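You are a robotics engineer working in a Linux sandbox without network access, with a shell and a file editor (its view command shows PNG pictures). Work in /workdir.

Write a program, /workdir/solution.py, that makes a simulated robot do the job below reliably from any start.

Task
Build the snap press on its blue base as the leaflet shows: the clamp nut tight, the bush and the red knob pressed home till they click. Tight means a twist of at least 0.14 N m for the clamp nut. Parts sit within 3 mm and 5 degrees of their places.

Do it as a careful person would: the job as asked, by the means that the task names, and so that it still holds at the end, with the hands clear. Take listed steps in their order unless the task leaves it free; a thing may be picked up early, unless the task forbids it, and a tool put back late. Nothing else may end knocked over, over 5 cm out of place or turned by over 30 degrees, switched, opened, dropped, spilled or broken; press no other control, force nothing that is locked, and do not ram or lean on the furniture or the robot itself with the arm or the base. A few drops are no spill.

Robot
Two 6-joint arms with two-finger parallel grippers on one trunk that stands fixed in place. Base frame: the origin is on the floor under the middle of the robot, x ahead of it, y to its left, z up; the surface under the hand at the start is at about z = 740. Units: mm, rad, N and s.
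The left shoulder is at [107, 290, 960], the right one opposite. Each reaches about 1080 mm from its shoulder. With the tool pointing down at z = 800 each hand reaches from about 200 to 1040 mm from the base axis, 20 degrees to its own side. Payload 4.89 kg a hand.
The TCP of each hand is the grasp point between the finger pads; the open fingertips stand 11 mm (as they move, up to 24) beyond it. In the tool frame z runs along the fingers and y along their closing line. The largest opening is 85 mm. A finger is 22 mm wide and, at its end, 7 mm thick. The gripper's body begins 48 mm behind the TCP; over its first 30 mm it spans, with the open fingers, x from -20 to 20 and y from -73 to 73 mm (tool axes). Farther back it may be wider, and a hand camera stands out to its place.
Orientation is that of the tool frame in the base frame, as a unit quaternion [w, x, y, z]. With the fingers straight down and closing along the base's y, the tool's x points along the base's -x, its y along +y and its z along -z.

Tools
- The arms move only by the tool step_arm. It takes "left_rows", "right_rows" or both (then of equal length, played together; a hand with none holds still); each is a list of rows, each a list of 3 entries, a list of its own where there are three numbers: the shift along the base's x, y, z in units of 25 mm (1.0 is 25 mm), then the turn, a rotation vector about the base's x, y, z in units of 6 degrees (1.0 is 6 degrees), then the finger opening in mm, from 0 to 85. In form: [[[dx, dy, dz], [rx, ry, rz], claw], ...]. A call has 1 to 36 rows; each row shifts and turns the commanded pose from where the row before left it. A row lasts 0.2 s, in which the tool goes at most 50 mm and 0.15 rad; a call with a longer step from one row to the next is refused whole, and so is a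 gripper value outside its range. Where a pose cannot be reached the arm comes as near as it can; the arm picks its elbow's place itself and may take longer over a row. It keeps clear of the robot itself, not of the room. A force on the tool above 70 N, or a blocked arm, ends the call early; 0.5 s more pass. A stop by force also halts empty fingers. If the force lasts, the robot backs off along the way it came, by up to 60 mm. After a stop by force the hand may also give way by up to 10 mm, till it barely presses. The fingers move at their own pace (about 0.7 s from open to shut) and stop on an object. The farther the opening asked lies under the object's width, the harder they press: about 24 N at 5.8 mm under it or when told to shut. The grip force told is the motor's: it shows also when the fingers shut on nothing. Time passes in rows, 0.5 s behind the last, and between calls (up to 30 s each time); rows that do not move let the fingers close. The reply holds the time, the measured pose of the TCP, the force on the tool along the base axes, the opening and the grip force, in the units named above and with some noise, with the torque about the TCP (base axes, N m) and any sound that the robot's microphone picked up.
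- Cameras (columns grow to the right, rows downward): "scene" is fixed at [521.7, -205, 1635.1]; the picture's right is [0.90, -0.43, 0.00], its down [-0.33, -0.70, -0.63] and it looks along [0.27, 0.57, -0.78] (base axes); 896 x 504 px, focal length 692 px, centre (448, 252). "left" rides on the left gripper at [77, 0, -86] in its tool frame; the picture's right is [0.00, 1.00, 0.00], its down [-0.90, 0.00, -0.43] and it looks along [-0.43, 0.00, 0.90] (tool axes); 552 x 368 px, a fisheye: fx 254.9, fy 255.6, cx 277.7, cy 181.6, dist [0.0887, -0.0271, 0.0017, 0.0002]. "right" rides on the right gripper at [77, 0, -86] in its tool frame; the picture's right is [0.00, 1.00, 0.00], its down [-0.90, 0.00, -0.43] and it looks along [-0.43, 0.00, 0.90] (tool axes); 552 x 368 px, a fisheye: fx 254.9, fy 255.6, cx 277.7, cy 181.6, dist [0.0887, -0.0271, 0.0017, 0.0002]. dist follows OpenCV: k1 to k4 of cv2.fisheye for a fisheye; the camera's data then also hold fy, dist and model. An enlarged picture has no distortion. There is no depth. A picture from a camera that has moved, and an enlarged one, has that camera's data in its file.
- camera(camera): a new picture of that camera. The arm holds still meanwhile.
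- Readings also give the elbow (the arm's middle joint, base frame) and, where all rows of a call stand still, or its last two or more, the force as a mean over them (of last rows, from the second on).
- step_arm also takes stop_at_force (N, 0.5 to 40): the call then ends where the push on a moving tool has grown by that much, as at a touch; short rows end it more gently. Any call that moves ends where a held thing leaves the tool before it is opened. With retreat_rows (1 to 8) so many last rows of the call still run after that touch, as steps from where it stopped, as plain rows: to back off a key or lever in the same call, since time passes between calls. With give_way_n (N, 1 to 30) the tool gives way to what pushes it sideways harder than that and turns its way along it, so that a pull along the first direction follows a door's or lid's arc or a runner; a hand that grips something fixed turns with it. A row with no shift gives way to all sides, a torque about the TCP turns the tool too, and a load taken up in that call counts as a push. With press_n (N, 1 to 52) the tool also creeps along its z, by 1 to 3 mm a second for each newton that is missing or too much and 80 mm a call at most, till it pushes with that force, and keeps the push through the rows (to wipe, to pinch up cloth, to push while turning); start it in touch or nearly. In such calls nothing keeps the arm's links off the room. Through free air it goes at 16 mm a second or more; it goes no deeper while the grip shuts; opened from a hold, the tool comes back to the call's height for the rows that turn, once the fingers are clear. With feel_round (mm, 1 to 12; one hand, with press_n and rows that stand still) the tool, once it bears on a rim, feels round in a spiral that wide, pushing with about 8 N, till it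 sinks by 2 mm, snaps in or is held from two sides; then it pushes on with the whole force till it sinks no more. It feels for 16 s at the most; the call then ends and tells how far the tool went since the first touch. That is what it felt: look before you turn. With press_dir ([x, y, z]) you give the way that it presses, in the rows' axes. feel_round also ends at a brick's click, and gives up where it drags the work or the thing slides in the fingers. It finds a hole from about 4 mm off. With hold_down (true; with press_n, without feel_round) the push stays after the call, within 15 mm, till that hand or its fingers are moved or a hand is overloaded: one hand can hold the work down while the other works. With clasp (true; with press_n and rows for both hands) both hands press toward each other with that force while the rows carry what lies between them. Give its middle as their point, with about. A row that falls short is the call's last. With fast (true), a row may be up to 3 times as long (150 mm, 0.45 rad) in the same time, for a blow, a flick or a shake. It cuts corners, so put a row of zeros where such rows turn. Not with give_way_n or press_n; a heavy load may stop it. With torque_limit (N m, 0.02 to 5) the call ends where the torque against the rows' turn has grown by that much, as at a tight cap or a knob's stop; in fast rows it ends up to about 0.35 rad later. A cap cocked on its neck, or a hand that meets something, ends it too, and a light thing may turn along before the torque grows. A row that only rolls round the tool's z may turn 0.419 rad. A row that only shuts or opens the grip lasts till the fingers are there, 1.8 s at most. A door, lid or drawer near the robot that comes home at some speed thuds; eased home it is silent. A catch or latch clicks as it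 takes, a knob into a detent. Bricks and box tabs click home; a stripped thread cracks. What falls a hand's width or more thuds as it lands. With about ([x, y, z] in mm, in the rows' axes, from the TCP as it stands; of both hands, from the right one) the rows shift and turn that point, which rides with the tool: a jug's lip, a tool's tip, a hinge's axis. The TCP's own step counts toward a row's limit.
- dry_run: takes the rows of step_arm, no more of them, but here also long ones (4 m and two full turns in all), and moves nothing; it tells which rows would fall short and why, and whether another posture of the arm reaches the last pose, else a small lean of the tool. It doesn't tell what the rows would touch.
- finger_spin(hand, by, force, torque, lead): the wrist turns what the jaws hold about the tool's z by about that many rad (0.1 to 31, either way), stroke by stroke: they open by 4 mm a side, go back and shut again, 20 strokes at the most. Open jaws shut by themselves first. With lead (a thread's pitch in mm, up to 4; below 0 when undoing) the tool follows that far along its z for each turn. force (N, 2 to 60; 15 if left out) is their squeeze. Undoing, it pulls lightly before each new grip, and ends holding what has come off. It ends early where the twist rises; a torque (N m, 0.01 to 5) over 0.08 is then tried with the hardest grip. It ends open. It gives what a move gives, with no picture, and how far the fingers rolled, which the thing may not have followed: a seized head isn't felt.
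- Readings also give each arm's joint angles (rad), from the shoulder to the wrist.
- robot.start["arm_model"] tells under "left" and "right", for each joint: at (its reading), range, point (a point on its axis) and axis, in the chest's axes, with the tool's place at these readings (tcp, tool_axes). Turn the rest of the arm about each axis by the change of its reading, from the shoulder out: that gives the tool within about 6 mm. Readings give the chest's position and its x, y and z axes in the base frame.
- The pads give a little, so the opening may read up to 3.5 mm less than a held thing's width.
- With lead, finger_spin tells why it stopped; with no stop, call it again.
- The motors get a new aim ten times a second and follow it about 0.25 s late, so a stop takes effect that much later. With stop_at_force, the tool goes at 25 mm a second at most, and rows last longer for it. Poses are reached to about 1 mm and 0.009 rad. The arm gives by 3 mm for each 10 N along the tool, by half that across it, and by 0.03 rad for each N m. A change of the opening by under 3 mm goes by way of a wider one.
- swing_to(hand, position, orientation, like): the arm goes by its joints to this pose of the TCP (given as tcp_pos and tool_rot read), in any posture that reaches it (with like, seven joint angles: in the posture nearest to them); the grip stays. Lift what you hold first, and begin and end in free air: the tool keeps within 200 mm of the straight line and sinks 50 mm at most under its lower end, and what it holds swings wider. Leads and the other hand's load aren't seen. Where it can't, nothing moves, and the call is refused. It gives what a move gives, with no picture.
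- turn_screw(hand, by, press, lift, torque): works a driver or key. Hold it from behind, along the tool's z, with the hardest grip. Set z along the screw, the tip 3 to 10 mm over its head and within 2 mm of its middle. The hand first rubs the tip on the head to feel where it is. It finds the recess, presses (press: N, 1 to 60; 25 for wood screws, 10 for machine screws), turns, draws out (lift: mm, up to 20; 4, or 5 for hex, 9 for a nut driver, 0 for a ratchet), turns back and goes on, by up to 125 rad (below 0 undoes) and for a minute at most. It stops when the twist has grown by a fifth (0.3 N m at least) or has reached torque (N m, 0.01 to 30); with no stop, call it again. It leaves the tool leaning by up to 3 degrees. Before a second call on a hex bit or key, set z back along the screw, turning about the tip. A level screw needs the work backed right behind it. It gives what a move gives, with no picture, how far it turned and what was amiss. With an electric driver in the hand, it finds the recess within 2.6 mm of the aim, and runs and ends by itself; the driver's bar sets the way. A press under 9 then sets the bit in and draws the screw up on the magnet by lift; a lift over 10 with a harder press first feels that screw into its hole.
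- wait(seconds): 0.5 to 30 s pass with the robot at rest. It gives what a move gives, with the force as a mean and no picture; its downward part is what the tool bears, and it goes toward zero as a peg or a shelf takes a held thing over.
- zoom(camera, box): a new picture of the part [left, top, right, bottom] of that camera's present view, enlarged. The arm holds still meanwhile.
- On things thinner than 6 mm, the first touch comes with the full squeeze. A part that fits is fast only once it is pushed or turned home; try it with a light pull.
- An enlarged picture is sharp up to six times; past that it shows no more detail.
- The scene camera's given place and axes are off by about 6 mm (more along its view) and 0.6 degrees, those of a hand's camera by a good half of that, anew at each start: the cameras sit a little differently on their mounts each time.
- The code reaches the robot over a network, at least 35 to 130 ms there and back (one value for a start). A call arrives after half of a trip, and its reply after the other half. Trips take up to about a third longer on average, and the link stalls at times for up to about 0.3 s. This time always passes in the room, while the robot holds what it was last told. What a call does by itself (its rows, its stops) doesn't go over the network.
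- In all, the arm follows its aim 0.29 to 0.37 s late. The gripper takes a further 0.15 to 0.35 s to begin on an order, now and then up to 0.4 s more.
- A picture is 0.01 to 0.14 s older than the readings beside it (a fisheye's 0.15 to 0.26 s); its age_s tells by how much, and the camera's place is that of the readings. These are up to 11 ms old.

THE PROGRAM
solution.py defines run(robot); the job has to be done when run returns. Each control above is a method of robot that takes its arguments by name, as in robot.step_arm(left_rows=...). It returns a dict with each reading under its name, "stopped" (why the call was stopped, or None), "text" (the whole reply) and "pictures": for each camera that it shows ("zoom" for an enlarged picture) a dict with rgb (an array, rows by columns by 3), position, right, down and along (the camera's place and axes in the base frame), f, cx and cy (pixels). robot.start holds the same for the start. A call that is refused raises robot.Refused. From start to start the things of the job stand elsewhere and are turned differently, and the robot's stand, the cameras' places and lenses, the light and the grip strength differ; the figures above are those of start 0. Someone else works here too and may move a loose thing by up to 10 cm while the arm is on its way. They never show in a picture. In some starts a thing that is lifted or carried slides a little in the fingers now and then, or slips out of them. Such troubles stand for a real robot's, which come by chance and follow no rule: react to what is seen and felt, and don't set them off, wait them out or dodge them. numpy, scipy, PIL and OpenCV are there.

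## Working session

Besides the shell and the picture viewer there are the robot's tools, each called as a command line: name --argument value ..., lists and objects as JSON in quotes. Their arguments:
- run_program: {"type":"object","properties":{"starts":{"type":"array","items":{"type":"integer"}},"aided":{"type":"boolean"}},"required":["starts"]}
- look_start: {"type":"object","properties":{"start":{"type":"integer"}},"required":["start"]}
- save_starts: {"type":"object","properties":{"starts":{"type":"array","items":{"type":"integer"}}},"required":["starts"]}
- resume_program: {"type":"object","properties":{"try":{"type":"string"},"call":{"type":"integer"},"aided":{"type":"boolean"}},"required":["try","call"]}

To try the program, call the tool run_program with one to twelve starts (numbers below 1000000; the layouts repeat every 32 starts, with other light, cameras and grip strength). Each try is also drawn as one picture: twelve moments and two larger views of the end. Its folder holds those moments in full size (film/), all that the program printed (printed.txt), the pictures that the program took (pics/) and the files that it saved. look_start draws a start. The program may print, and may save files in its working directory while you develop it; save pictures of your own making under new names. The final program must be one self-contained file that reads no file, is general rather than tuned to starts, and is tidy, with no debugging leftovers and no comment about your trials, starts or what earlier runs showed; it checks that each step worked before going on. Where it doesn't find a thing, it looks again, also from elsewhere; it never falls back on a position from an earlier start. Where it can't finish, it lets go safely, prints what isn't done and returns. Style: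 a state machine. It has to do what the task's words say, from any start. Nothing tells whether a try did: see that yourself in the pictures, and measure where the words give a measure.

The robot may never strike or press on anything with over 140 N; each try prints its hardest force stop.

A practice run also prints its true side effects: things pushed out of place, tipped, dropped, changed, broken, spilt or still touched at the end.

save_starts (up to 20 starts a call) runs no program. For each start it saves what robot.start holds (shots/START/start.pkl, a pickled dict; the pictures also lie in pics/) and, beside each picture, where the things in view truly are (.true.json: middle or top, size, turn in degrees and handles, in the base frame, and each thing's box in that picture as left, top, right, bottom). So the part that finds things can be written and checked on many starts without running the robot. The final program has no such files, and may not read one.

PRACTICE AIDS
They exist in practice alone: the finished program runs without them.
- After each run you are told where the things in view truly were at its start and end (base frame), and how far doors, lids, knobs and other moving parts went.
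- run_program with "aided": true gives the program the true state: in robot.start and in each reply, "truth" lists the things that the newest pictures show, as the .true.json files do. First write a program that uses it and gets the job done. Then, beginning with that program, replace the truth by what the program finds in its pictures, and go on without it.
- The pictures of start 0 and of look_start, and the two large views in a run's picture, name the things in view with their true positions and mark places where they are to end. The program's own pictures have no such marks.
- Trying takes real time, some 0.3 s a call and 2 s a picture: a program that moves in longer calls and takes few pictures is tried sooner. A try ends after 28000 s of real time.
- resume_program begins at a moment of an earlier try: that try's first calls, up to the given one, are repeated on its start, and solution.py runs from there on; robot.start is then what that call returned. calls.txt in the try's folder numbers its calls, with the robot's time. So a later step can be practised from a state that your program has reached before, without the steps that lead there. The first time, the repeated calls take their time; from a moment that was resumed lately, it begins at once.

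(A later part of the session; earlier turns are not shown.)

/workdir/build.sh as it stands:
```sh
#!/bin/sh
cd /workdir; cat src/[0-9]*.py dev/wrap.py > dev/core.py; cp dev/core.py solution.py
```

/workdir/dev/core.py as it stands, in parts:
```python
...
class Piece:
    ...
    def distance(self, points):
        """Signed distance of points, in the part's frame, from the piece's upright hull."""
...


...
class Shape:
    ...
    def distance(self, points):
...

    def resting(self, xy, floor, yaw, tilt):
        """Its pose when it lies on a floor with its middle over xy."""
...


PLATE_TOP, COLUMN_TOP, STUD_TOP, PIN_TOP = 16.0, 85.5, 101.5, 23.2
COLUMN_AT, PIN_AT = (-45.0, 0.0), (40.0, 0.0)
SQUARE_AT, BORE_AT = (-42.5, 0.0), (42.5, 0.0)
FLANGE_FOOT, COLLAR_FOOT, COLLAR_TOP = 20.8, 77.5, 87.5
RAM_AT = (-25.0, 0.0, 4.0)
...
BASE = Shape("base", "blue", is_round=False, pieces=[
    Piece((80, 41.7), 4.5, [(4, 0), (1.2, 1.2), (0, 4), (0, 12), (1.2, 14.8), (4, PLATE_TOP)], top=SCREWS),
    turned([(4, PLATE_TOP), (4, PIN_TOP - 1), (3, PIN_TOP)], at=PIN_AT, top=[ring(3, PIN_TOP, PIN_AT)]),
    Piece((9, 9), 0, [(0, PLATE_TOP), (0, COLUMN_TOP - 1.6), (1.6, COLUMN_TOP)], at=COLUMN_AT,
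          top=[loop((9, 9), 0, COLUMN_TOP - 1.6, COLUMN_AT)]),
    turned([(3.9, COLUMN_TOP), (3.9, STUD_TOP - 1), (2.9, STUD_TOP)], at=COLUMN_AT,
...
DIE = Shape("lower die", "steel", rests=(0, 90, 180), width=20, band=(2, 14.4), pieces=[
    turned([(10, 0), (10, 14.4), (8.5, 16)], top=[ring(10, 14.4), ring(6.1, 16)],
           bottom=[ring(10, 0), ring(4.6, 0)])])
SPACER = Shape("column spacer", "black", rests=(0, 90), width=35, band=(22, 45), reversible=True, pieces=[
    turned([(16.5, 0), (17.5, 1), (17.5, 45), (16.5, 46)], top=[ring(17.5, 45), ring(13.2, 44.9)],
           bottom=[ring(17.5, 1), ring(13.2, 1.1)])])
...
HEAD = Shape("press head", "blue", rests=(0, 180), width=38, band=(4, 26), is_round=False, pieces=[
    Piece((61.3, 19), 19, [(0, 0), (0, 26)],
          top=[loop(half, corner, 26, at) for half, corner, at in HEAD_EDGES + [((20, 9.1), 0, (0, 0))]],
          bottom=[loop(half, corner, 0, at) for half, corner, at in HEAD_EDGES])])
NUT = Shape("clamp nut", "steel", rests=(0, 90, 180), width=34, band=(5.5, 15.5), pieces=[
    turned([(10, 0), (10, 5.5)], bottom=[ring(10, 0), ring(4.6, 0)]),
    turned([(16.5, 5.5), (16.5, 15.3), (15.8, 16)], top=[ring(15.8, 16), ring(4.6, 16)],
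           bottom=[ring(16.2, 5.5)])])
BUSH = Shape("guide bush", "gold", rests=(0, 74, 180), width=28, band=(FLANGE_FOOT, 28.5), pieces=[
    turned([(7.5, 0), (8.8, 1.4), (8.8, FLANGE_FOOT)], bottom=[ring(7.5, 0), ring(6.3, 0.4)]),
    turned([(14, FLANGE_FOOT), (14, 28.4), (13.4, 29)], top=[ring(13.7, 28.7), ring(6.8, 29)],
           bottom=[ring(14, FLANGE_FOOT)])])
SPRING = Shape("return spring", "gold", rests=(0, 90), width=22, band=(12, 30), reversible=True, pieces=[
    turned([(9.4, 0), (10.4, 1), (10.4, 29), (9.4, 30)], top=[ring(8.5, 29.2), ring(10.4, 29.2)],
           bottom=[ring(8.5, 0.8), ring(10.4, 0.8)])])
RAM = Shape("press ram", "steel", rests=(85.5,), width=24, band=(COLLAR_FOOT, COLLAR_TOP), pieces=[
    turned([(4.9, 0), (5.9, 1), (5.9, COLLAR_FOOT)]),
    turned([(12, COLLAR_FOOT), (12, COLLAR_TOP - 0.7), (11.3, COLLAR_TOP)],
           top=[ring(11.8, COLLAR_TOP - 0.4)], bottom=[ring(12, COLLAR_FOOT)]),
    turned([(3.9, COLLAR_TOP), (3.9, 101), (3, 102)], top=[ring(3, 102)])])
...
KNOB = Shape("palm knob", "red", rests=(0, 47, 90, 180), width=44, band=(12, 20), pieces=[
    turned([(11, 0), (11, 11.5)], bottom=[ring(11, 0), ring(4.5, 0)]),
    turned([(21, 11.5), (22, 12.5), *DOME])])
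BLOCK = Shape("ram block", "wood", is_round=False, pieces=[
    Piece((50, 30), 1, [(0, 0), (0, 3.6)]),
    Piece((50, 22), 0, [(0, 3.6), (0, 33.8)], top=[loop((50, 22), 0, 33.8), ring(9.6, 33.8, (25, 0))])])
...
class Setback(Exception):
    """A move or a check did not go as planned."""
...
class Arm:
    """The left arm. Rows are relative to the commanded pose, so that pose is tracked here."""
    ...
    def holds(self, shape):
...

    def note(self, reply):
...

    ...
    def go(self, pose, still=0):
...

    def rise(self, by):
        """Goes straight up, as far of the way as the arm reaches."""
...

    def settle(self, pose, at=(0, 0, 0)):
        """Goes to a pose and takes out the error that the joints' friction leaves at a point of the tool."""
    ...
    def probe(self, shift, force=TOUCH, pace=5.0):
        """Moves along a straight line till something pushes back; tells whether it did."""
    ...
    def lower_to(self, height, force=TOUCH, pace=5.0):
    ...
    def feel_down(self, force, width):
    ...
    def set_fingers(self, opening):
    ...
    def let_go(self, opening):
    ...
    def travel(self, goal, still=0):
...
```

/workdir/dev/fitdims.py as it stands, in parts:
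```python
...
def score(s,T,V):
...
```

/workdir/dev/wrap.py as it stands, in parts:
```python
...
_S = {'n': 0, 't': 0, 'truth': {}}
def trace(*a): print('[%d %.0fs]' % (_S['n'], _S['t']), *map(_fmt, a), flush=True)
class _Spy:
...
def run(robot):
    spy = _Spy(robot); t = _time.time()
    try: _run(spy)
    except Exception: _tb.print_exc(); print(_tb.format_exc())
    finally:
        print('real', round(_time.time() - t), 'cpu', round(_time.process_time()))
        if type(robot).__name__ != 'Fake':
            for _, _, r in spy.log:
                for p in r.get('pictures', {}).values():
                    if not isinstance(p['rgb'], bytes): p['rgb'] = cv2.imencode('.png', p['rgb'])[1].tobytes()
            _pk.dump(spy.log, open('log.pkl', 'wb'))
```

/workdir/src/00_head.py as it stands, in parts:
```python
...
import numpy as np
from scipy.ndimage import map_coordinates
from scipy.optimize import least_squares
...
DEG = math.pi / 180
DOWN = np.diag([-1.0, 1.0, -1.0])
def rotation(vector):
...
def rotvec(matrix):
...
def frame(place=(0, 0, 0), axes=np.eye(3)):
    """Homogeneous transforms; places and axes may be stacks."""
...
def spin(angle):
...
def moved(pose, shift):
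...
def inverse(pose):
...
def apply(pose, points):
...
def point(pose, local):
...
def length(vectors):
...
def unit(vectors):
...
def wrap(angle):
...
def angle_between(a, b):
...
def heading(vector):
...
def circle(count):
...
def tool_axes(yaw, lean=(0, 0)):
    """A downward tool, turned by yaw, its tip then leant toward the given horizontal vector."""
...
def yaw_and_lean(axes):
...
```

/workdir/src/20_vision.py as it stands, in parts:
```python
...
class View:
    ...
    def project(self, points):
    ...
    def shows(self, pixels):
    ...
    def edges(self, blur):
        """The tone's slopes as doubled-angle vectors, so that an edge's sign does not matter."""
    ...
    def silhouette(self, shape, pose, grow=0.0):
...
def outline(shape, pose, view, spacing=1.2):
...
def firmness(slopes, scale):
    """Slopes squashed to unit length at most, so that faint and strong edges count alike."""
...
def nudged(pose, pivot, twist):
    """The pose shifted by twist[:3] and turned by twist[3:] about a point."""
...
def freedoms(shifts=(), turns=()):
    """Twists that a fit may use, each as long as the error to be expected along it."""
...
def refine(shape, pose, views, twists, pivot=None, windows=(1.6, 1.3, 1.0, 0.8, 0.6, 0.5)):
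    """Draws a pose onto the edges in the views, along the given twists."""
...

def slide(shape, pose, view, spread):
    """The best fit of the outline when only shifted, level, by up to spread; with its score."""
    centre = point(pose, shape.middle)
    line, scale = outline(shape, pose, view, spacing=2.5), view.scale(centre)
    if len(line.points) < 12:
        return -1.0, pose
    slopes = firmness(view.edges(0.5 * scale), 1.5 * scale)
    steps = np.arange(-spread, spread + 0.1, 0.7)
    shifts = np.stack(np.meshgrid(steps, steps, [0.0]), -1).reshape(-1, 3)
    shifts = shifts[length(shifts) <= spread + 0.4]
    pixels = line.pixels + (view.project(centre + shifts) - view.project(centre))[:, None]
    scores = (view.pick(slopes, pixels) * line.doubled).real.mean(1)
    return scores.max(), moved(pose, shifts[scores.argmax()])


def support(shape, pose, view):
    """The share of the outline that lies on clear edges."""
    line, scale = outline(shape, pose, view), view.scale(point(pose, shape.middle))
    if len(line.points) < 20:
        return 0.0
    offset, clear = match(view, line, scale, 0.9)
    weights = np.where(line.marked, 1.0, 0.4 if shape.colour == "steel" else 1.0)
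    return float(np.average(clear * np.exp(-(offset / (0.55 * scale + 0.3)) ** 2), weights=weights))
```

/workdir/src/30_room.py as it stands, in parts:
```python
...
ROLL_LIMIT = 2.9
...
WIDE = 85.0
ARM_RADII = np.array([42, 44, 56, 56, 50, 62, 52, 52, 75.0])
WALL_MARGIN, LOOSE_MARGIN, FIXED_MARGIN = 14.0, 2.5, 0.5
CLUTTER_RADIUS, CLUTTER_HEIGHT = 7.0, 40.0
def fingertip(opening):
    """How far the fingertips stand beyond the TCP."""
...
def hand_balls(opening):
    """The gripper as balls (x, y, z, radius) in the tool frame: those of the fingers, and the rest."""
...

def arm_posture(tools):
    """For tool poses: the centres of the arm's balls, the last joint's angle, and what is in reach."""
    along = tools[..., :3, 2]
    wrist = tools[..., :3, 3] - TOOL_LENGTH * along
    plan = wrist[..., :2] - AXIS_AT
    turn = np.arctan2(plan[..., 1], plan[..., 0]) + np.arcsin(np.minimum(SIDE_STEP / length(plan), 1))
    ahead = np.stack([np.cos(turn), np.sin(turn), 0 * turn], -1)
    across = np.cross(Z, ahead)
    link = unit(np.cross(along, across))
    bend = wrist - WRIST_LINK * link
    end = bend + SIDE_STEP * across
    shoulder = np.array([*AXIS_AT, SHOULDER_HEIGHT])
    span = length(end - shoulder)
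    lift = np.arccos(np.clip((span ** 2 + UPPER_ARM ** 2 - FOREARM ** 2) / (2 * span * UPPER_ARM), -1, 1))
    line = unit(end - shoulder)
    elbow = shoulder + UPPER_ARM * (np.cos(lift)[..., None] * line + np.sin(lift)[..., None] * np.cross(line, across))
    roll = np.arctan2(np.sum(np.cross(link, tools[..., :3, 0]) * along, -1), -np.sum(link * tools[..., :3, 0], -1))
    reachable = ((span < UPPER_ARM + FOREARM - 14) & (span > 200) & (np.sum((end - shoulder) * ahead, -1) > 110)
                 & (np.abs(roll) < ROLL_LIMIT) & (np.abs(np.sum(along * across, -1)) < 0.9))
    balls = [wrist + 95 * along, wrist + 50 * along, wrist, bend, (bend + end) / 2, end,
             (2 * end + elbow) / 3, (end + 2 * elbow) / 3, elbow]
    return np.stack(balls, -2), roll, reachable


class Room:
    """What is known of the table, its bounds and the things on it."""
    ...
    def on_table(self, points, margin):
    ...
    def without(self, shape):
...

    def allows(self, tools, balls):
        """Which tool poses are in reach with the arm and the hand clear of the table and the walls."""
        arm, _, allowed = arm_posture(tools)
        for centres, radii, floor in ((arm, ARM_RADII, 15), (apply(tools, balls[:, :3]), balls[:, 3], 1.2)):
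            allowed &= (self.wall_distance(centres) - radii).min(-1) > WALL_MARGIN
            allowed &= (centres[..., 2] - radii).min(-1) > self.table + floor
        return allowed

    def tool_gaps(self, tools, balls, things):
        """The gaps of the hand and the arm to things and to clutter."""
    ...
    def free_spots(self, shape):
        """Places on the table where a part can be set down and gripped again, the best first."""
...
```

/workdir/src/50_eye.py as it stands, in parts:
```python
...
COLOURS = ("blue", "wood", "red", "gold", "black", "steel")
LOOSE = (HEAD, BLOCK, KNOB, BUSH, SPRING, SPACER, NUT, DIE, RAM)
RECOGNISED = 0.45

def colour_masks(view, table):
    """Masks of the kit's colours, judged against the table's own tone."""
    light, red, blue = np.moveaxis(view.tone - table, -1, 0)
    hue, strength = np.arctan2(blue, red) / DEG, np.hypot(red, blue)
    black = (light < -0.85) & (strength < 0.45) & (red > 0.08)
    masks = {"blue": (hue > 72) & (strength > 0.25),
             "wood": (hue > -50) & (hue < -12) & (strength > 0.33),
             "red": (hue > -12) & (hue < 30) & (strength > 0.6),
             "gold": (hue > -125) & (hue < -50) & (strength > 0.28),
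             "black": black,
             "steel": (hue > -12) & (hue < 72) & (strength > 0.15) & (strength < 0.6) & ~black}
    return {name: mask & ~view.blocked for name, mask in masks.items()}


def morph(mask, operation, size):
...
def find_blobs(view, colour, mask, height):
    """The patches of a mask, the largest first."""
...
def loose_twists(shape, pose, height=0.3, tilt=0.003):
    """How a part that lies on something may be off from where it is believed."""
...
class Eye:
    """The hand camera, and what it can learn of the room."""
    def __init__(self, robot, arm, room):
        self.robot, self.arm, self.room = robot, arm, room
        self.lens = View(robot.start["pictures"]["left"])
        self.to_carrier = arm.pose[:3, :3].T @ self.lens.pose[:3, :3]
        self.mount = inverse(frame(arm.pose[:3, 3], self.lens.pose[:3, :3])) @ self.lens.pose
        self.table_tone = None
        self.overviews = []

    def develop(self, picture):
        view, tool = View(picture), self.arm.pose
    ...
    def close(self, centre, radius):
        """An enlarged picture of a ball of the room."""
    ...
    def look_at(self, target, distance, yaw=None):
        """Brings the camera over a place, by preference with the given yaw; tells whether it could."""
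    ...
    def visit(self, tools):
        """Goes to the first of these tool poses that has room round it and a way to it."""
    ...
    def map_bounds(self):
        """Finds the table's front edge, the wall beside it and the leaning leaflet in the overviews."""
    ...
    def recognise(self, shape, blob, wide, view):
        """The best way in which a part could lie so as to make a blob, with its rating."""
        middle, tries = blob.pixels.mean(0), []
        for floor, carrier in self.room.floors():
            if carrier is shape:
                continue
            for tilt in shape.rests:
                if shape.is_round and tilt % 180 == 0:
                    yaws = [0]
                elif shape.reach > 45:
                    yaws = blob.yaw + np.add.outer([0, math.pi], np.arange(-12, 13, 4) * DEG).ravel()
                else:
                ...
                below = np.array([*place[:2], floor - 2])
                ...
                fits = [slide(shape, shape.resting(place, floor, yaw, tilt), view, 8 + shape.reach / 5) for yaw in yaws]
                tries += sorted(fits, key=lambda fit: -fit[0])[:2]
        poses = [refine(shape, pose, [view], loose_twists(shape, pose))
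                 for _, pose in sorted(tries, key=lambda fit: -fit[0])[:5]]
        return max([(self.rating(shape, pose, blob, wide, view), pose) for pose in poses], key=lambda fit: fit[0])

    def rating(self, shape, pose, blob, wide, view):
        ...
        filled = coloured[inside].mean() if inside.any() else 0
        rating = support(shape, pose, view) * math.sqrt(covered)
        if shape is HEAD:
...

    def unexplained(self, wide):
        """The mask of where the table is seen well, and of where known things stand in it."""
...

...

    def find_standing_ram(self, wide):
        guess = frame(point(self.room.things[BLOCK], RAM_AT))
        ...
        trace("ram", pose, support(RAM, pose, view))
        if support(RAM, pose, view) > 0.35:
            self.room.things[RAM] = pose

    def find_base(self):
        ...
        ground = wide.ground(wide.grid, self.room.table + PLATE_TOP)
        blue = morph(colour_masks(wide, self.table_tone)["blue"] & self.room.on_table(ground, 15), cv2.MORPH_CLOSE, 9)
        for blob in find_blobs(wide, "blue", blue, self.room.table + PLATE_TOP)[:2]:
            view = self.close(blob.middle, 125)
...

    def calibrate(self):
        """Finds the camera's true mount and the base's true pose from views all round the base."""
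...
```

View /tmp/m.png

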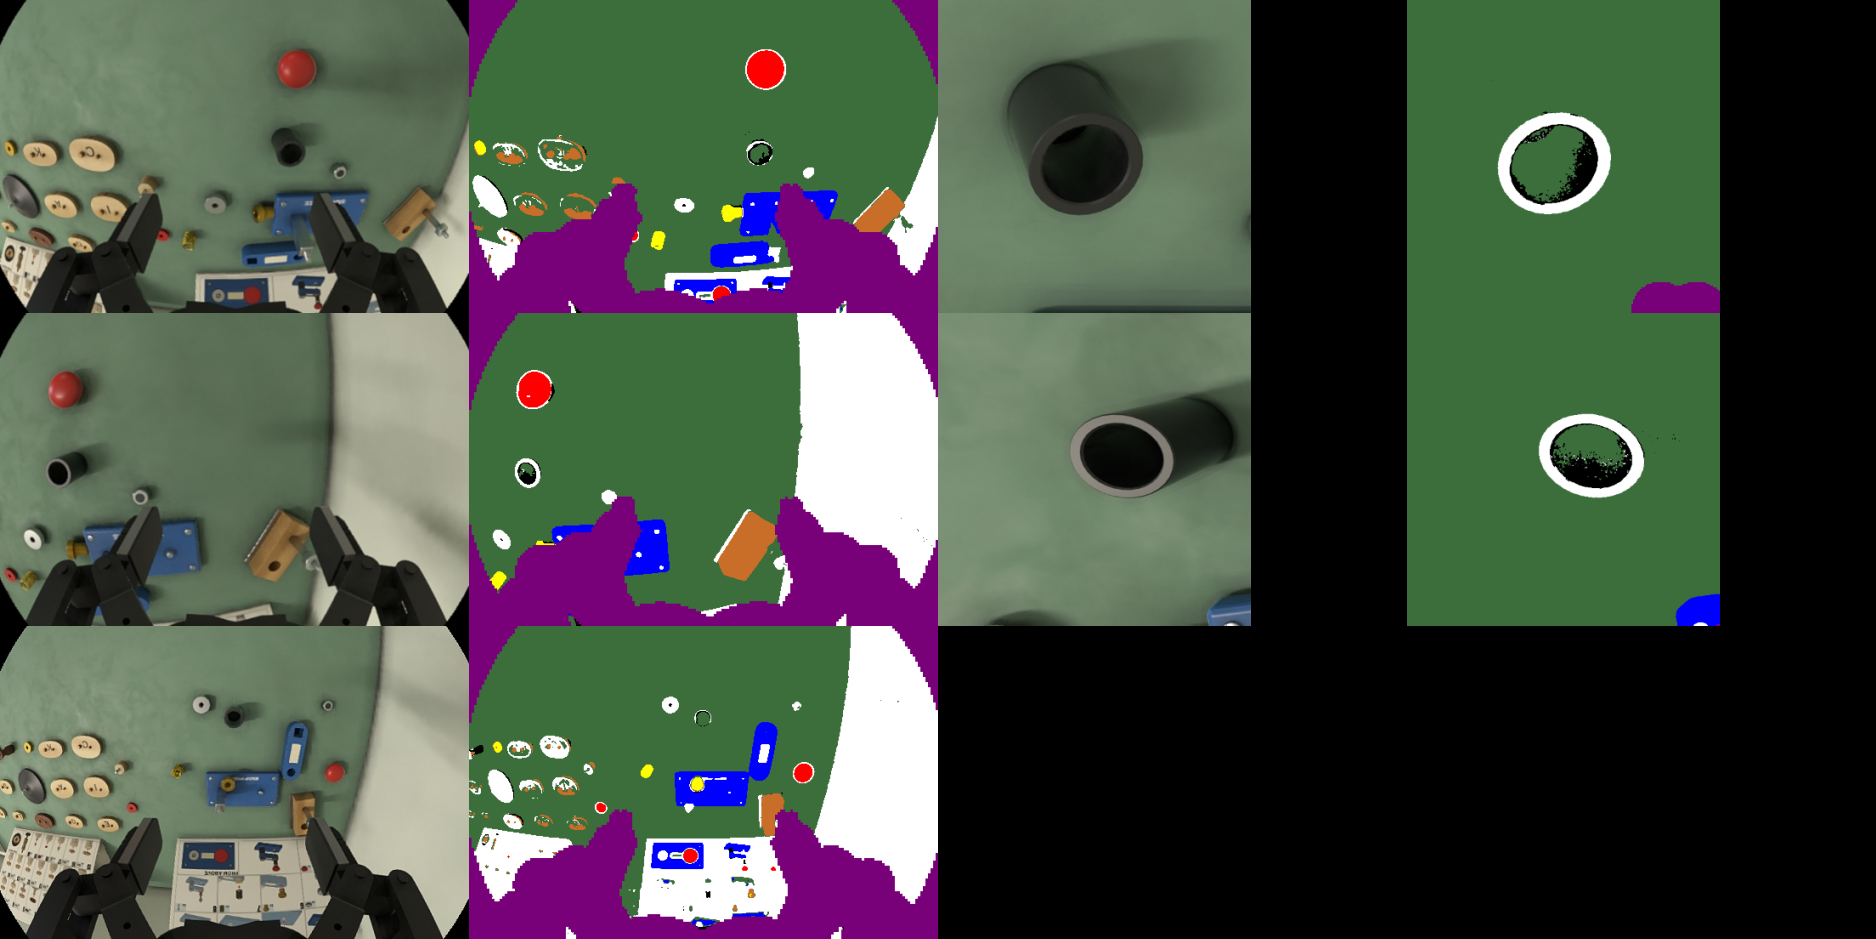

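```bash
cd /workdir && python3 - <<'E'
s=open('src/20_vision.py').read()
i=s.index('def slide('); j=s.index('def support(')
s=s[:i]+'''def slide(shape, pose, view, spread, plane=(X, Y)):
    """The best fit of the outline when only shifted in a plane, by up to spread; with its score."""
    line, scale = outline(shape, pose, view, spacing=2.5), view.scale(point(pose, shape.middle))
    if len(line.points) < 12:
        return -1.0, pose
    slopes = firmness(view.edges(0.5 * scale), 1.5 * scale)
    steps = np.arange(-spread, spread + 0.1, 0.7)
    shifts = np.stack(np.meshgrid(steps, steps), -1).reshape(-1, 2) @ np.array(plane)
    shifts = shifts[length(shifts) <= spread + 0.4]
    pixels = view.project(apply(pose, line.points) + shifts[:, None])
    scores = (view.pick(slopes, pixels) * line.doubled).real.mean(1)
    return scores.max(), moved(pose, shifts[scores.argmax()])


def best(fits, count=1):
    """The highest rated of some (rating, ...) tuples."""
    return sorted(fits, key=lambda fit: -fit[0])[:count]


'''+s[j:]
open('src/20_vision.py','w').write(s)

s=open('src/50_eye.py').read()
i=s.index('    black = (light'); j=s.index('    return {name: mask & ~view.blocked')
s=s[:i]+'''    masks = {"blue": (hue > 72) & (strength > 0.25),
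             "wood": (hue > -50) & (hue < -12) & (strength > 0.3),
             "red": (hue > -12) & (hue < 30) & (strength > 0.6),
             "gold": (hue > -125) & (hue < -50) & (strength > 0.28),
             "black": (light < -0.75) & (strength < 0.35),
             "steel": (hue > -12) & (hue < 72) & (strength > 0.15) & (strength < 0.6) & (light > -0.75)}
'''+s[j:]
s=s.replace("RECOGNISED = 0.45","RECOGNISED, CERTAIN = 0.42, 0.6")
s=s.replace("np.arange(-12, 13, 4) * DEG","np.arange(-24, 25, 4) * DEG")
s=s.replace("tries += sorted(fits, key=lambda fit: -fit[0])[:2]","tries += best(fits, 2)")
s=s.replace('''        poses = [refine(shape, pose, [view], loose_twists(shape, pose))
                 for _, pose in sorted(tries, key=lambda fit: -fit[0])[:5]]
        return max([(self.rating(shape, pose, blob, wide, view), pose) for pose in poses], key=lambda fit: fit[0])
''','''        poses = [refine(shape, pose, [view], loose_twists(shape, pose)) for _, pose in best(tries, 5)]
        return best([(self.rating(shape, pose, blob, wide, view), pose) for pose in poses])[0]
''')
s=s.replace("rating = support(shape, pose, view) * math.sqrt(covered)","rating = support(shape, pose, view) * math.sqrt(covered) * min(outline(shape, pose, view).seen / 0.6, 1)")
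i=s.index('    def unexplained'); j=s.index('    def find_standing_ram')
s=s[:i]+'''    def known(self, wide):
        return np.any([wide.silhouette(shape, pose, grow=3) for shape, pose in self.room.things.items()], 0)

    def forget_gone(self, wide, good, masks):
        """Forgets the loose things whose places are seen to be bare."""
        for shape, pose in list(self.room.things.items()):
            if shape in self.room.fixed or shape is RAM and BLOCK in self.room.things and pose[2, 2] > 0.9:
                continue
            inside = wide.silhouette(shape, pose)
            plain = inside & good
            for other, place in self.room.without(shape).items():
                if other is not BASE:
                    plain &= ~wide.silhouette(other, place)
            if plain.sum() > 0.8 * inside.sum() > 0 and outline(shape, pose, wide).seen > 0.8:
                if masks[shape.colour][plain].mean() < (0.04 if shape.colour == "steel" else 0.3):
                    trace("gone", shape, masks[shape.colour][plain].mean())
                    self.forget(shape)

    def forget(self, shape):
        self.room.things.pop(shape, None)
        if shape is BLOCK and RAM not in self.room.fixed:
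            self.forget(RAM)

    def scan(self):
        """Takes a picture, names the things in it that are new or have moved, and notes the rest as clutter."""
        room, wide = self.room, self.wide()
        masks = colour_masks(wide, self.table_tone)
        ground = wide.ground(wide.grid, room.table)
        sight = ground - wide.eye
        good = room.on_table(ground, 9) & ~wide.blocked & (length(sight) < 560) & (unit(sight)[..., 2] < -0.55)
        self.forget_gone(wide, good, masks)
        for colour in COLOURS:
            for blob in find_blobs(wide, colour, masks[colour] & good & ~self.known(wide), room.table + 12):
                self.identify(blob, wide)
            if colour == BLOCK.colour and BLOCK in room.things and RAM not in room.things:
                self.find_standing_ram(wide)
        coloured = np.any([mask for colour, mask in masks.items() if colour != "black"], 0)
        rest = morph(coloured & good & ~self.known(wide), cv2.MORPH_OPEN, 5)
        old = wide.project(np.column_stack([room.clutter, np.full(len(room.clutter), room.table + 10)]))
        new = wide.ground(np.argwhere(rest)[:, ::-1], room.table + 10)[:, :2]
        room.clutter = np.vstack([room.clutter[~(wide.shows(old) & wide.pick(good, old))],
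                                  np.unique(np.round(new / 6) * 6, axis=0)])

    def identify(self, blob, wide):
        room = self.room
        doubt = {shape: self.ratings[shape] if shape in room.things else RECOGNISED for shape in LOOSE
                 if shape.colour == blob.colour and shape not in room.fixed}
        least = 0.05 if blob.colour == "steel" else 0.4
        shapes = [shape for shape in doubt
                  if doubt[shape] < CERTAIN and least < blob.area / (shape.reach * min(shape.reach, 25)) < 6]
        if not shapes:
            return
        view = self.close(blob.middle, 1.2 * max(shape.reach for shape in shapes) + 14)
        rating, pose, shape = best([(*self.recognise(shape, blob, wide, view), shape) for shape in shapes])[0]
        trace("identify", blob.colour, blob.middle, blob.area, shape, pose, rating)
        if rating > doubt[shape]:
            room.things[shape], self.ratings[shape] = pose, rating

'''+s[j:]
s=s.replace('''        if support(RAM, pose, view) > 0.35:
            self.room.things[RAM] = pose
''','''        if support(RAM, pose, view) > RECOGNISED:
            self.room.things[RAM], self.ratings[RAM] = pose, CERTAIN

    def confirm(self, shape):
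        """Fits a loose part anew from where the camera is; tells whether it is still there."""
        guess = self.room.things[shape]
        view = self.close(point(guess, shape.middle), shape.reach + 14)
        turns = [0] if shape.is_round and abs(guess[2, 2]) > 0.97 else np.arange(-12, 13, 3) * DEG
        pivot = point(guess, shape.middle)
        _, pose = best([slide(shape, nudged(guess, pivot, np.r_[0, 0, 0, turn * Z]), view, 8) for turn in turns])[0]
        pose = refine(shape, pose, [view], loose_twists(shape, pose, tilt=0.02 if shape is RAM else 0.003))
        rating = support(shape, pose, view)
        trace("confirm", shape, pose, rating, pose[:3, 3] - guess[:3, 3])
        if rating > RECOGNISED:
            self.room.things[shape], self.ratings[shape] = pose, max(rating, CERTAIN)
        return rating > RECOGNISED

    def check_hold(self):
        """Finds how the held part sits in the fingers now: it may have slid or swung between the pads."""
        arm = self.arm
        shape, tool, guess = arm.held, arm.pose, arm.part
        pad = np.array([0, 0, np.mean(shape.band)])
        pad[0] = point(inverse(guess), point(tool, (0, 0, fingertip(shape.width) - 8)))[0] * (not shape.is_round)
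        view = self.close(point(guess, shape.middle), shape.reach + 14)
        view.things = {}
        across, closing, along = tool[:3, :3].T
        twists = freedoms([2 * across, 0.15 * closing, 2 * along], [0.002 * across, 0.1 * closing, 0.002 * along])
        swings = np.arange(-30, 31, 2 if shape.reach > 45 else 5) * DEG
        fits = [slide(shape, nudged(guess, point(guess, pad), np.r_[0, 0, 0, swing * closing]), view, 9, (across, along))
                for swing in swings]
        poses = [refine(shape, pose, [view], twists, pad) for pose in [guess] + [pose for _, pose in best(fits, 3)]]
        rating, pose = best([(support(shape, pose, view) - 0.004 * length(point(pose, pad) - point(guess, pad))
                              - 0.1 * angle_between(pose[:3, 2], guess[:3, 2]), pose) for pose in poses])[0]
        trace("in hand", shape, pose, rating, "moved", (point(pose, pad) - point(guess, pad)) @ tool[:3, :3],
              rotvec(pose[:3, :3] @ guess[:3, :3].T) @ tool[:3, :3] / DEG)
        if rating > 0.3:
            arm.in_hand = inverse(tool) @ pose

    def measure(self, shape, guess, rise):
        """Fits a part on the press from two sides, up to rise over its guessed pose; gives rating and pose."""
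        views, centre = [], point(guess, shape.middle) + rise / 2 * Z
        yaw = yaw_and_lean(self.arm.command[:3, :3])[0]
        for turn in (0, -math.copysign(1.7, yaw)):
            if self.look_at(centre, 190, yaw + turn):
                views.append(self.close(centre, shape.reach + rise / 2 + 12))
        if not views:
            raise Setback("the press cannot be looked at")
        twists = freedoms([3 * X, 3 * Y, 3 * Z], [0.03 * X, 0.03 * Y] + [0.03 * Z] * (not shape.is_round))
        tries = [slide(shape, moved(guess, height * Z), views[0], 3) for height in np.arange(0, rise + 1, 1.5)]
        poses = [refine(shape, pose, views, twists) for pose in [guess] + [pose for _, pose in best(tries, 2)]]
        rating, pose = best([(np.mean([support(shape, pose, view) for view in views]), pose) for pose in poses])[0]
        trace("measure", shape, pose, rating, "off", pose[:3, 3] - guess[:3, 3])
        return rating, pose
''')
s=s.replace('''        self.overviews = []
''','''        self.overviews = []
        self.ratings = {}
''')
s=s.replace('''        blue = morph(colour_masks(wide, self.table_tone)["blue"] & self.room.on_table(ground, 15), cv2.MORPH_CLOSE, 9)
''','''        blue = binary_fill_holes(colour_masks(wide, self.table_tone)["blue"] & self.room.on_table(ground, 15))
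        blue = morph(blue, cv2.MORPH_OPEN, int(54 * wide.scale(ground[tuple(wide.size[::-1] // 2)])))
''')
open('src/50_eye.py','w').write(s)
E
sed -i 's/^from scipy.ndimage import map_coordinates/from scipy.ndimage import binary_fill_holes, map_coordinates/' src/00_head.py
cat > src/60_plan.py <<'E'
# --------------------------------------------------------------------------- choosing grips

PLAY = 14.0       # how much wider than a part the fingers open
MOST_LEAN = 62 * DEG
HEAD_GRIP = -16.0  # along the head, toward its square hole


def grips(shape):
    """Tool poses in a part's frame whose pads close on its band, with their costs."""
    tip, (_, links) = fingertip(shape.width), hand_balls(shape.width)
    band = np.linspace(*shape.band, 15)[:, None] * Z + (0 if shape.is_round else HEAD_GRIP) * X
    choices = [(pitch, depth, side) for pitch in np.arange(-170, 181, 10) * DEG
               for depth in (2, 3.2, 4.5, 6, 8, 11) for side in (0, -3.5, 3.5, -6, 6)]
    pitch, depth, side = np.array(choices).T
    axes = rotation(pitch[:, None] * Y) @ DOWN
    tools = frame(band.mean(0), axes) @ frame(-np.column_stack([side, 0 * side, tip - depth]))
    on_pad = apply(inverse(tools), band)
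    touching = ((np.abs(on_pad[..., 0]) < 10) & (on_pad[..., 2] < tip - 0.3)).mean(1)
    free = (shape.distance(apply(tools, links[:, :3])) - links[:, 3]).min(1) > 1
    costs = 4 * (1 - touching) + 0.06 * np.abs(side) + np.exp(-depth / 4)
    return tools[free & (touching > 0.6)], costs[free & (touching > 0.6)]


def alike(shape, pose):
    """The poses in which a part, or its grip, is the same as in the given one."""
    if shape.is_round and abs(pose[2, 2]) < 0.98:
        pose = pose @ spin(heading(pose[2, :2]))
    poses = pose @ spin(circle(24 if shape.is_round else 1))
    if shape.reversible and pose[2, 2] < 0.5:
        poses = np.concatenate([poses, poses @ frame(2 * shape.middle, rotation(math.pi * Y))])
    return poses


def stance_costs(room, shape, tools, headroom, most_lean=MOST_LEAN):
    """The cost of taking or leaving a part with each of these tool poses; infinite where it cannot be done."""
    flat = tools.reshape(-1, 4, 4)
    lean = angle_between(flat[:, :3, 2], -Z)
    shut, ajar = (np.vstack(hand_balls(opening)) for opening in (shape.width, shape.width + PLAY))
    checks = [(shut, 0), (ajar, 0), (ajar, 20), (ajar, headroom)]
    left = np.flatnonzero(lean < most_lean + 0.01)
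    for balls, height in checks[:2] + checks[3:]:
        left = left[room.allows(moved(flat[left], height * Z), balls, spare=5)]
    gaps, clutter = np.min([room.tool_gaps(moved(flat[left], height * Z), balls, room.without(shape))
                            for balls, height in checks[:3]], 0)
    costs = np.full(len(flat), math.inf)
    costs[left] = np.where(gaps > 0, (lean[left] / (30 * DEG)) ** 2 + 1.5 * np.exp(-gaps.clip(0) / 5)
                           + 5 * np.exp(-clutter.clip(-3) / 3) + 0.1 * arm_posture(flat[left])[1] ** 2, math.inf)
    return costs.reshape(tools.shape[:-2])


@dataclass
class Move:
    """A part taken with one tool pose and brought to a goal: its seat, or a spot on the table."""
    shape: Shape
    tool: np.ndarray
    in_hand: np.ndarray
    goal: np.ndarray
    to_seat: bool


class Planner:
    """Chooses how to take one part from where it lies."""

    def __init__(self, room, shape, tool_now):
        self.room, self.shape = room, shape
        self.grips, costs = grips(shape)
        if not shape.is_round:
            self.grips, costs = np.concatenate([self.grips, self.grips @ spin(math.pi)]), np.tile(costs, 2)
        self.tools = alike(shape, room.things[shape])[:, None] @ self.grips
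        turning = np.arccos(np.clip((np.sum(self.tools[..., :3, :3] * tool_now[:3, :3], (-1, -2)) - 1) / 2, -1, 1))
        self.costs = stance_costs(room, shape, self.tools, 45) + costs + 0.25 * np.sqrt(turning)

    def to(self, goals, headroom, most_lean, to_seat):
        usable = np.flatnonzero(np.isfinite(self.costs.min(0)))
        leaving = stance_costs(self.room, self.shape, goals[:, None] @ self.grips[usable], headroom, most_lean)
        totals = self.costs[:, usable].min(0) + 1.3 * leaving.min(0)
        if not np.isfinite(totals).any():
            return None
        k = np.argmin(totals)
        tool = self.tools[np.argmin(self.costs[:, usable[k]]), usable[k]]
        return Move(self.shape, tool, inverse(self.grips[usable[k]]), goals[np.argmin(leaving[:, k])], to_seat)

    def to_table(self):
        """A move to a free spot, on which the part ends as nearly upright as can be."""
        shape, room = self.shape, self.room
        for tilt in shape.rests:
            for spot in room.free_spots(shape)[:9:4]:
                move = self.to(table_poses(room, shape, spot, tilt), 30, MOST_LEAN, False)
                if move:
                    return move
        return None


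def table_poses(room, shape, spot, tilt):
    poses = np.array([shape.resting(spot, room.table, yaw, tilt) for yaw in circle(12)])
    return np.concatenate([poses, poses @ spin(math.pi)]) if shape.is_round and tilt else poses


E
python3 - <<'E'
s=open('/workdir/src/30_room.py').read()
s=s.replace("def allows(self, tools, balls):","def allows(self, tools, balls, spare=0):").replace("arm, _, allowed = arm_posture(tools)\n","arm, _, allowed = arm_posture(tools, spare)\n").replace(".min(-1) > WALL_MARGIN",".min(-1) > WALL_MARGIN + spare")
s=s.replace("def arm_posture(tools):","def arm_posture(tools, spare=0):").replace("FOREARM - 14)","FOREARM - 12 - spare)").replace("(np.abs(roll) < ROLL_LIMIT)","(np.abs(roll) < ROLL_LIMIT - spare / 30)").replace("WALL_MARGIN, LOOSE_MARGIN, FIXED_MARGIN = 14.0","WALL_MARGIN, LOOSE_MARGIN, FIXED_MARGIN = 11.0")
open('/workdir/src/30_room.py','w').write(s)
E
cat > src/90_job.py <<'E'
# --------------------------------------------------------------------------- the job

NUT_TWIST, NUT_PITCH = 0.2, 1.25
TRIES_EACH_STEP = 10
SURVEY = [(-150, -140), (70, -140), (70, 150), (-150, 140)]
WIDER_SURVEY = [(0, 0), (-120, 0), (110, 0), (0, 200), (0, -200), (-300, 150), (-300, -100), (-100, -330), (120, -330)]


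@dataclass
class Step:
    """One of the leaflet's steps. Heights are those of the part over its seat."""
    shape: Shape
    onto: Shape
    seat: tuple     # in the frame of what it goes onto
    clear: float    # the height from which it is let down
    caught: float   # the height under which it is guided, and may be let go
    lean: float     # degrees that the tool may lean
    push: float = 0  # the most force with which it is pressed home till it clicks


STEPS = [
    Step(DIE, BASE, (*PIN_AT, PLATE_TOP), clear=PIN_TOP - PLATE_TOP, caught=3, lean=50),
    Step(SPACER, BASE, (*COLUMN_AT, PLATE_TOP), clear=STUD_TOP - PLATE_TOP, caught=30, lean=50),
    Step(HEAD, BASE, (COLUMN_AT[0] - SQUARE_AT[0], 0, PLATE_TOP + SPACER.height), clear=39.5, caught=6, lean=40),
    Step(NUT, BASE, (*COLUMN_AT, PLATE_TOP + SPACER.height + HEAD.height), clear=13.5, caught=9.5, lean=40),
    Step(BUSH, HEAD, (*BORE_AT, HEAD.height - FLANGE_FOOT), clear=FLANGE_FOOT, caught=12, lean=0, push=38),
    Step(SPRING, BUSH, (0, 0, BUSH.height), clear=0, caught=2.5, lean=50),
    Step(RAM, BUSH, (0, 0, BUSH.height + SPRING.height - COLLAR_FOOT), clear=COLLAR_FOOT, caught=25, lean=60),
    Step(KNOB, RAM, (0, 0, COLLAR_TOP), clear=RAM.height - COLLAR_TOP, caught=9, lean=40, push=38)]


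class GiveUp(Exception):
    """The job cannot be finished."""


class Job:
    """The state machine: each state is a method that returns the next one."""

    def __init__(self, robot):
        self.robot = robot
        self.room = Room()
        self.arm = Arm(robot, self.room)
        self.eye = Eye(robot, self.arm, self.room)
        self.done = 0         # steps finished
        self.tries = 0        # setbacks and detours in the present step
        self.wanted = None    # the part to be moved next
        self.last_seen = None
        self.move = None
        self.clicks_before = 0
        self.ready = False

    @property
    def step(self):
        return STEPS[self.done]

    def seat(self, step):
        onto = self.room.things[step.onto]
        return frame(point(onto, step.seat), (self.room.things[BASE] if step.onto.is_round else onto)[:3, :3])

    def run(self):
        state = self.park_right_arm
        while state:
            trace("==", state.__name__, self.wanted)
            try:
                state = state()
            except (Setback, self.robot.Refused) as trouble:
                print(f"setback: {trouble}")
                trace("SETBACK", trouble)
                self.tries += 1
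                if self.tries > TRIES_EACH_STEP + 2:
                    break
                state = self.recover
            except GiveUp as trouble:
                print(f"giving up: {trouble}")
                self.tries = max(self.tries, TRIES_EACH_STEP)
                state = self.withdraw
        for step in STEPS[self.done:]:
            print(f"not done: the {step.shape.name}")
        if self.done == len(STEPS):
            print("the press is built")

    # ---- getting to know the room

    def park_right_arm(self):
        shift = (np.array([400, -300, 1120]) - self.arm.reply["right_tcp_pos"]) / 25 / 14
        self.arm.note(self.robot.step_arm(right_rows=[[list(shift), [0, 0, 0], WIDE]] * 14))
        return self.map_room

    def map_room(self):
        self.eye.overviews = []
        aside = 45 * ((self.tries + 1) % 3 - 1)
        for ahead in (450, 680 + aside):
            self.arm.go(frame([ahead, 290 - abs(aside), 1090], tool_axes(aside * DEG / 3)), still=2)
            self.eye.overviews.append(self.eye.wide())
        self.eye.map_bounds()
        self.eye.find_base()
        self.eye.calibrate()
        trace(self.room.front, self.room.walls, self.room.things[BASE])
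        return self.survey

    def survey(self):
        for offset in SURVEY:
            self.look_round(self.room.things[BASE][:3, 3] + (*offset, 0), yaw=0)
        self.ready, self.tries = True, 0
        return self.choose

    def look_round(self, place, yaw):
        if self.eye.look_at(place, 290, yaw):
            self.eye.scan()

    # ---- fetching a part

    def choose(self):
        if self.done == len(STEPS):
            return self.inspect
        if self.tries >= TRIES_EACH_STEP:
            raise GiveUp(f"the {self.step.shape.name} took too many tries")
        base = inverse(self.room.things[BASE])
        in_the_way = [shape for shape, pose in self.room.things.items()
                      if shape not in (*self.room.fixed, self.step.shape, BLOCK) and self.done < 3
                      and np.all(np.abs(point(base @ pose, shape.middle)[:2]) < (85, 45))]
        self.wanted = (in_the_way + [self.step.shape])[0]
        return self.approach if self.wanted in self.room.things else self.search

    def search(self):
        middle = self.room.things[BASE][:3, 3]
        places = [middle + (*offset, 0) for offset in SURVEY + WIDER_SURVEY]
        if self.last_seen is not None:
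            last = np.array([*self.last_seen[:2], self.room.table])
            places = [last] + sorted(places, key=lambda place: length(place - last))
        if self.wanted is RAM and BLOCK in self.room.things:
            places.insert(0, point(self.room.things[BLOCK], (*RAM_AT[:2], 40)))
        for yaw in (0, -1.6, 1.6):
            for place in places:
                self.look_round(place, yaw)
                if self.wanted in self.room.things:
                    return self.choose
        raise GiveUp(f"the {self.wanted.name} is nowhere to be seen")

    def plan(self):
        shape, step = self.wanted, self.step
        planner, move = Planner(self.room, shape, self.arm.command), None
        if shape is step.shape:
            move = planner.to(alike(shape, self.seat(step)), step.clear + 12, step.lean * DEG, True)
        move = move or planner.to_table()
        if move:
            trace("plan", move.shape, "pick", move.tool, "lean", 180 - angle_between(move.tool[:3, 2], Z) / DEG, "goal", move.goal, "in hand", move.in_hand, move.to_seat, "place", move.goal @ inverse(move.in_hand))
        return move

    def approach(self):
        """Goes over the part and looks again from there, till the view bears the plan out."""
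        arm, eye, shape = self.arm, self.eye, self.wanted
        arm.opening = WIDE
        self.move = self.plan()
        for _ in range(4):
            self.last_seen = point(self.room.things[shape], shape.middle)
            hovers = self.move and moved(self.move.tool, np.array([45, 60, 80, 105, 135])[:, None] * Z)
            if not (self.move and eye.visit(hovers)) and not eye.look_at(self.last_seen, 200):
                raise Setback(f"the {shape.name} cannot be reached")
            if not eye.confirm(shape):
                eye.forget(shape)
            eye.scan()
            if shape not in self.room.things:
                self.tries += 1
                return self.choose
            self.move = self.plan()
            if self.move is None:
                raise Setback(f"there is no room to grip the {shape.name}")
            turn = length(rotvec(self.move.tool[:3, :3] @ arm.command[:3, :3].T))
            if turn < 0.3 and length((self.move.tool - arm.command)[:2, 3]) < 15:
                return self.pick
        raise Setback(f"the {shape.name} is not where it seemed")

    def pick(self):
        arm, move, shape = self.arm, self.move, self.wanted
        arm.opening = shape.width + PLAY
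        arm.go(moved(move.tool, (arm.command[2, 3] - move.tool[2, 3]) * Z))
        arm.settle(moved(move.tool, max(arm.command[2, 3] - move.tool[2, 3] - 10, 35) * Z))
        if arm.lower_to(move.tool[2, 3], force=4, pace=4) and arm.pose[2, 3] > move.tool[2, 3] + 2:
            raise Setback(f"something is in the way of the fingers at the {shape.name}")
        arm.settle(move.tool)
        arm.set_fingers(0)
        if not arm.holds(shape):
            raise Setback(f"the fingers missed the {shape.name}")
        slip = point(inverse(arm.pose), move.tool[:3, 3]) * (1, 0, 1)
        arm.held, arm.in_hand = shape, moved(move.in_hand, slip)
        del self.room.things[shape]
        arm.probe((42 if shape is RAM else 18) * Z, force=25)
        self.clicks_before = arm.clicks
        return self.fit if move.to_seat else self.set_down

    # ---- bringing it to its place

    def tool_for(self, goal):
        """The tool pose that brings the held part to a goal; a round part need not turn about its axis."""
        part = self.arm.part
        if self.arm.held.is_round:
            swing = np.cross(part[:3, 2], goal[:3, 2])
            goal = frame(goal[:3, 3], rotation(unit(swing) * angle_between(part[:3, 2], goal[:3, 2])) @ part[:3, :3])
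        return goal @ inverse(self.arm.in_hand)

    def release(self):
        arm, shape = self.arm, self.arm.held
        self.room.things[shape] = arm.part
        self.last_seen = point(arm.part, shape.middle)
        arm.let_go(shape.width + PLAY)
        arm.rise(45)

    def set_down(self):
        arm, goal = self.arm, self.move.goal
        arm.travel(moved(goal, 18 * Z) @ inverse(arm.in_hand), still=1)
        self.eye.check_hold()
        tool = self.tool_for(goal)
        if not self.room.allows(tool, np.vstack(hand_balls(arm.held.width))):
            tool = moved(arm.command, -18 * Z)
        arm.go(moved(tool, 10 * Z))
        arm.lower_to(tool[2, 3] - 4, pace=1.5)
        shape = arm.held
        self.release()
        self.room.things[shape] = goal
        self.tries += 1
        return self.choose

    def fit(self):
        """Lines the part up over its seat and lets it down; where it catches, feels for the way in."""
        arm, step, goal = self.arm, self.step, self.move.goal
        arm.travel(moved(goal, (step.clear + 12) * Z) @ inverse(arm.in_hand), still=1)
        mouth = (*SQUARE_AT, 0) if step.shape is HEAD else (0, 0, 0)
        for attempt in range(4):
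            self.eye.check_hold()
            tool = self.tool_for(goal)
            if not self.room.allows(moved(tool, np.array([[0], [step.clear + 12]]) * Z), hand_balls(step.shape.width)[1]).all():
                raise Setback(f"the {step.shape.name} has swung too far in the fingers")
            arm.settle(moved(tool, (step.clear + 4) * Z), at=point(arm.in_hand, mouth))
            arm.lower_to(tool[2, 3] - 2, force=5, pace=2)
            trace("lowered", self.height(), point(arm.part, mouth) - point(goal, mouth))
            if self.height() > step.caught and attempt and step.shape is not SPRING:
                arm.feel_down(8, 2 + attempt)
                trace("felt", self.height(), point(arm.part, mouth) - point(goal, mouth))
            if self.height() <= step.caught:
                self.release()
                return self.tighten if step.shape is NUT else self.press_home if step.push else self.check
            arm.rise(step.clear + 12 - self.height())
        raise Setback(f"the {step.shape.name} does not go in")

    def height(self):
        return self.arm.part[2, 3] - self.move.goal[2, 3]

    def stand_over(self, place, opening, height):
        """Brings the upright tool's fingertips to a height over a place on the press."""
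        arm = self.arm
        arm.opening = opening
        yaw = yaw_and_lean(arm.command[:3, :3])[0] if opening == 0 else 0
        tools = np.array([frame(place + (height + fingertip(opening)) * Z, tool_axes(yaw + turn))
                          for turn in (0, 1, -1, 2, -2)])
        tool = tools[np.argmax(self.room.allows(tools, hand_balls(opening)[1], spare=5))]
        arm.travel(tool)
        arm.settle(tool)
        return tool

    def tighten(self):
        arm, seat = self.arm, self.seat(self.step)
        foot = np.array([*seat[:2, 3], self.room.things[NUT][2, 3]])
        tool = self.stand_over(foot, NUT.width + PLAY, NUT.height + 14)
        grip = moved(tool, (3.5 - NUT.height - 14) * Z + (fingertip(NUT.width) - fingertip(arm.opening)) * Z)
        if arm.lower_to(grip[2, 3], force=4, pace=3):
            raise Setback("the fingers do not get round the clamp nut")
        arm.settle(grip)
        for _ in range(5):
            arm.note(self.robot.finger_spin(hand="left", by=16, force=15, torque=NUT_TWIST, lead=NUT_PITCH))
            arm.command = arm.pose
            if "rose to the torque" in arm.reply["text"]:
                arm.rise(45)
                return self.check
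        raise Setback("the clamp nut does not tighten")

    def press_home(self):
        arm, step = self.arm, self.step
        if arm.clicks == self.clicks_before:
            top = point(self.seat(step), step.shape.height * Z)
            tool = self.stand_over(top, 0, step.caught + 12)
            for force in (step.push / 2, step.push):
                if arm.clicks == self.clicks_before:
                    arm.lower_to(tool[2, 3] - step.caught - 45, force=force, pace=1.5)
                    trace("pressed", arm.pose[2, 3] - fingertip(0) - top[2])
            arm.probe((tool[2, 3] - arm.pose[2, 3]) * Z, force=30)
        return self.check

    def check(self):
        step, seat = self.step, self.seat(self.step)
        self.arm.opening = WIDE
        rating, pose = self.eye.measure(step.shape, seat, step.caught)
        if rating < 0.35 or length(pose[:3, 3] - seat[:3, 3]) > 2.5 or angle_between(pose[:3, 2], Z) > 4 * DEG:
            self.eye.forget(step.shape)
            raise Setback(f"the {step.shape.name} is not on its seat")
        self.room.things[step.shape] = pose
        self.room.fixed.add(step.shape)
        if step.shape is NUT:
            self.room.things[HEAD] = self.eye.measure(HEAD, self.room.things[HEAD], 0)[1]
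        self.done, self.tries, self.last_seen = self.done + 1, 0, None
        return self.choose

    def inspect(self):
        return self.withdraw

    def recover(self):
        raise GiveUp("no recovery")

    def withdraw(self):
        if self.arm.held:
            self.arm.let_go(self.arm.held.width + PLAY)
        self.arm.rise(100)
        return None


def run(robot):
    Job(robot).run()
E
python3 - <<'E'
s=open('/workdir/dev/wrap.py').read()
s=s.replace("def trace(*a): print('[%d %.0fs]' % (_S['n'], _S['t']), *map(_fmt, a), flush=True)","def trace(*a): print('[%d %.0fs]' % (_S['n'], _S['t']), *map(_fmt, a), flush=True, file=_S.get('out'))")
s=s.replace("    spy = _Spy(robot); t = _time.time()\n","    spy = _Spy(robot); t = _time.time()\n    if type(robot).__name__ != 'Fake': _S['out'] = open('trace.txt', 'w')\n")
s=s.replace("except Exception: _tb.print_exc(); print(_tb.format_exc())","except Exception: print(_tb.format_exc()[-900:])")
open('/workdir/dev/wrap.py','w').write(s)
E
./build.sh; cd dev; python3 replay.py 015_start14 | cut -c1-200 | tail -22;  python3 replay.py 015_start5 | cut -c1-200 | tail
```

```text
[0 0s] == park_right_arm None
[1 4s] == map_room None
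[6 9s] base [673.03 304.52 756.  ] 13197.58 <676.0 305.5 740.1 t0.1 y90> 0.57
[24 46s] adjust [ 1.26 -1.12  3.02 -0.39 -0.01 -0.28  0.75  1.36  0.47  0.13] 0.25
[24 46s] adjust [ 0.   -0.13  0.09 -0.1   0.01 -0.09 -0.    0.01  0.01  0.04] 0.25
[24 46s] adjust [ 0.   -0.03 -0.   -0.03  0.   -0.02 -0.   -0.   -0.    0.01] 0.25
[24 46s] 100.00 [(array([  0., 593.,   0.]), array([-0., -1., -0.])), (array([850.1 ,   0.  , 740.57]), array([-0.89, -0.04,  0.46]))] <676.7 306.9 740.6 t0.1 y90>
[24 46s] == survey None
[27 54s] identify blue [769.82 227.33 752.57] 4277.64 press head <768.0 239.2 740.5 t0.0 y95> 0.69
[28 54s] identify wood [665.1  482.46 752.57] 654.45 ram block <669.1 468.9 740.6 t0.0 y-33> 0.16
[29 54s] identify red [453.77 236.63 752.57] 1715.20 palm knob <454.3 236.7 740.6 t0.0 y0> 0.91
[30 54s] identify gold [732.87  84.1  752.57] 709.48 return spring <730.2 86.1 740.6 t0.0 y-0> 0.71
[31 54s] identify gold [666.28 206.29 752.57] 646.19 guide bush <669.2 225.0 748.6 t74.0 y-98> 0.81
[32 54s] identify black [554.22 235.79 752.57] 1488.38 column spacer <549.0 231.6 740.5 t0.0 y-0> 0.85
[33 54s] identify steel [651.34 134.3  752.57] 566.25 clamp nut <650.4 135.5 740.6 t0.0 y-0> 0.62
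[34 54s] identify steel [593.78 318.92 752.57] 234.19 lower die <593.8 319.0 740.6 t0.0 y0> 0.82
[35 54s] identify steel [674.35 467.   752.57] 75.32 press ram <703.9 426.7 746.5 t85.5 y123> 0.00
real 23 cpu 24
diverged at 36: step_arm vs zoom
[0 0s] == park_right_arm None
[1 4s] == map_room None
[6 9s] base [821.54 304.94 756.  ] 11085.49 <829.2 305.2 740.0 t0.0 y90> 0.61
real 8 cpu 9
end
```

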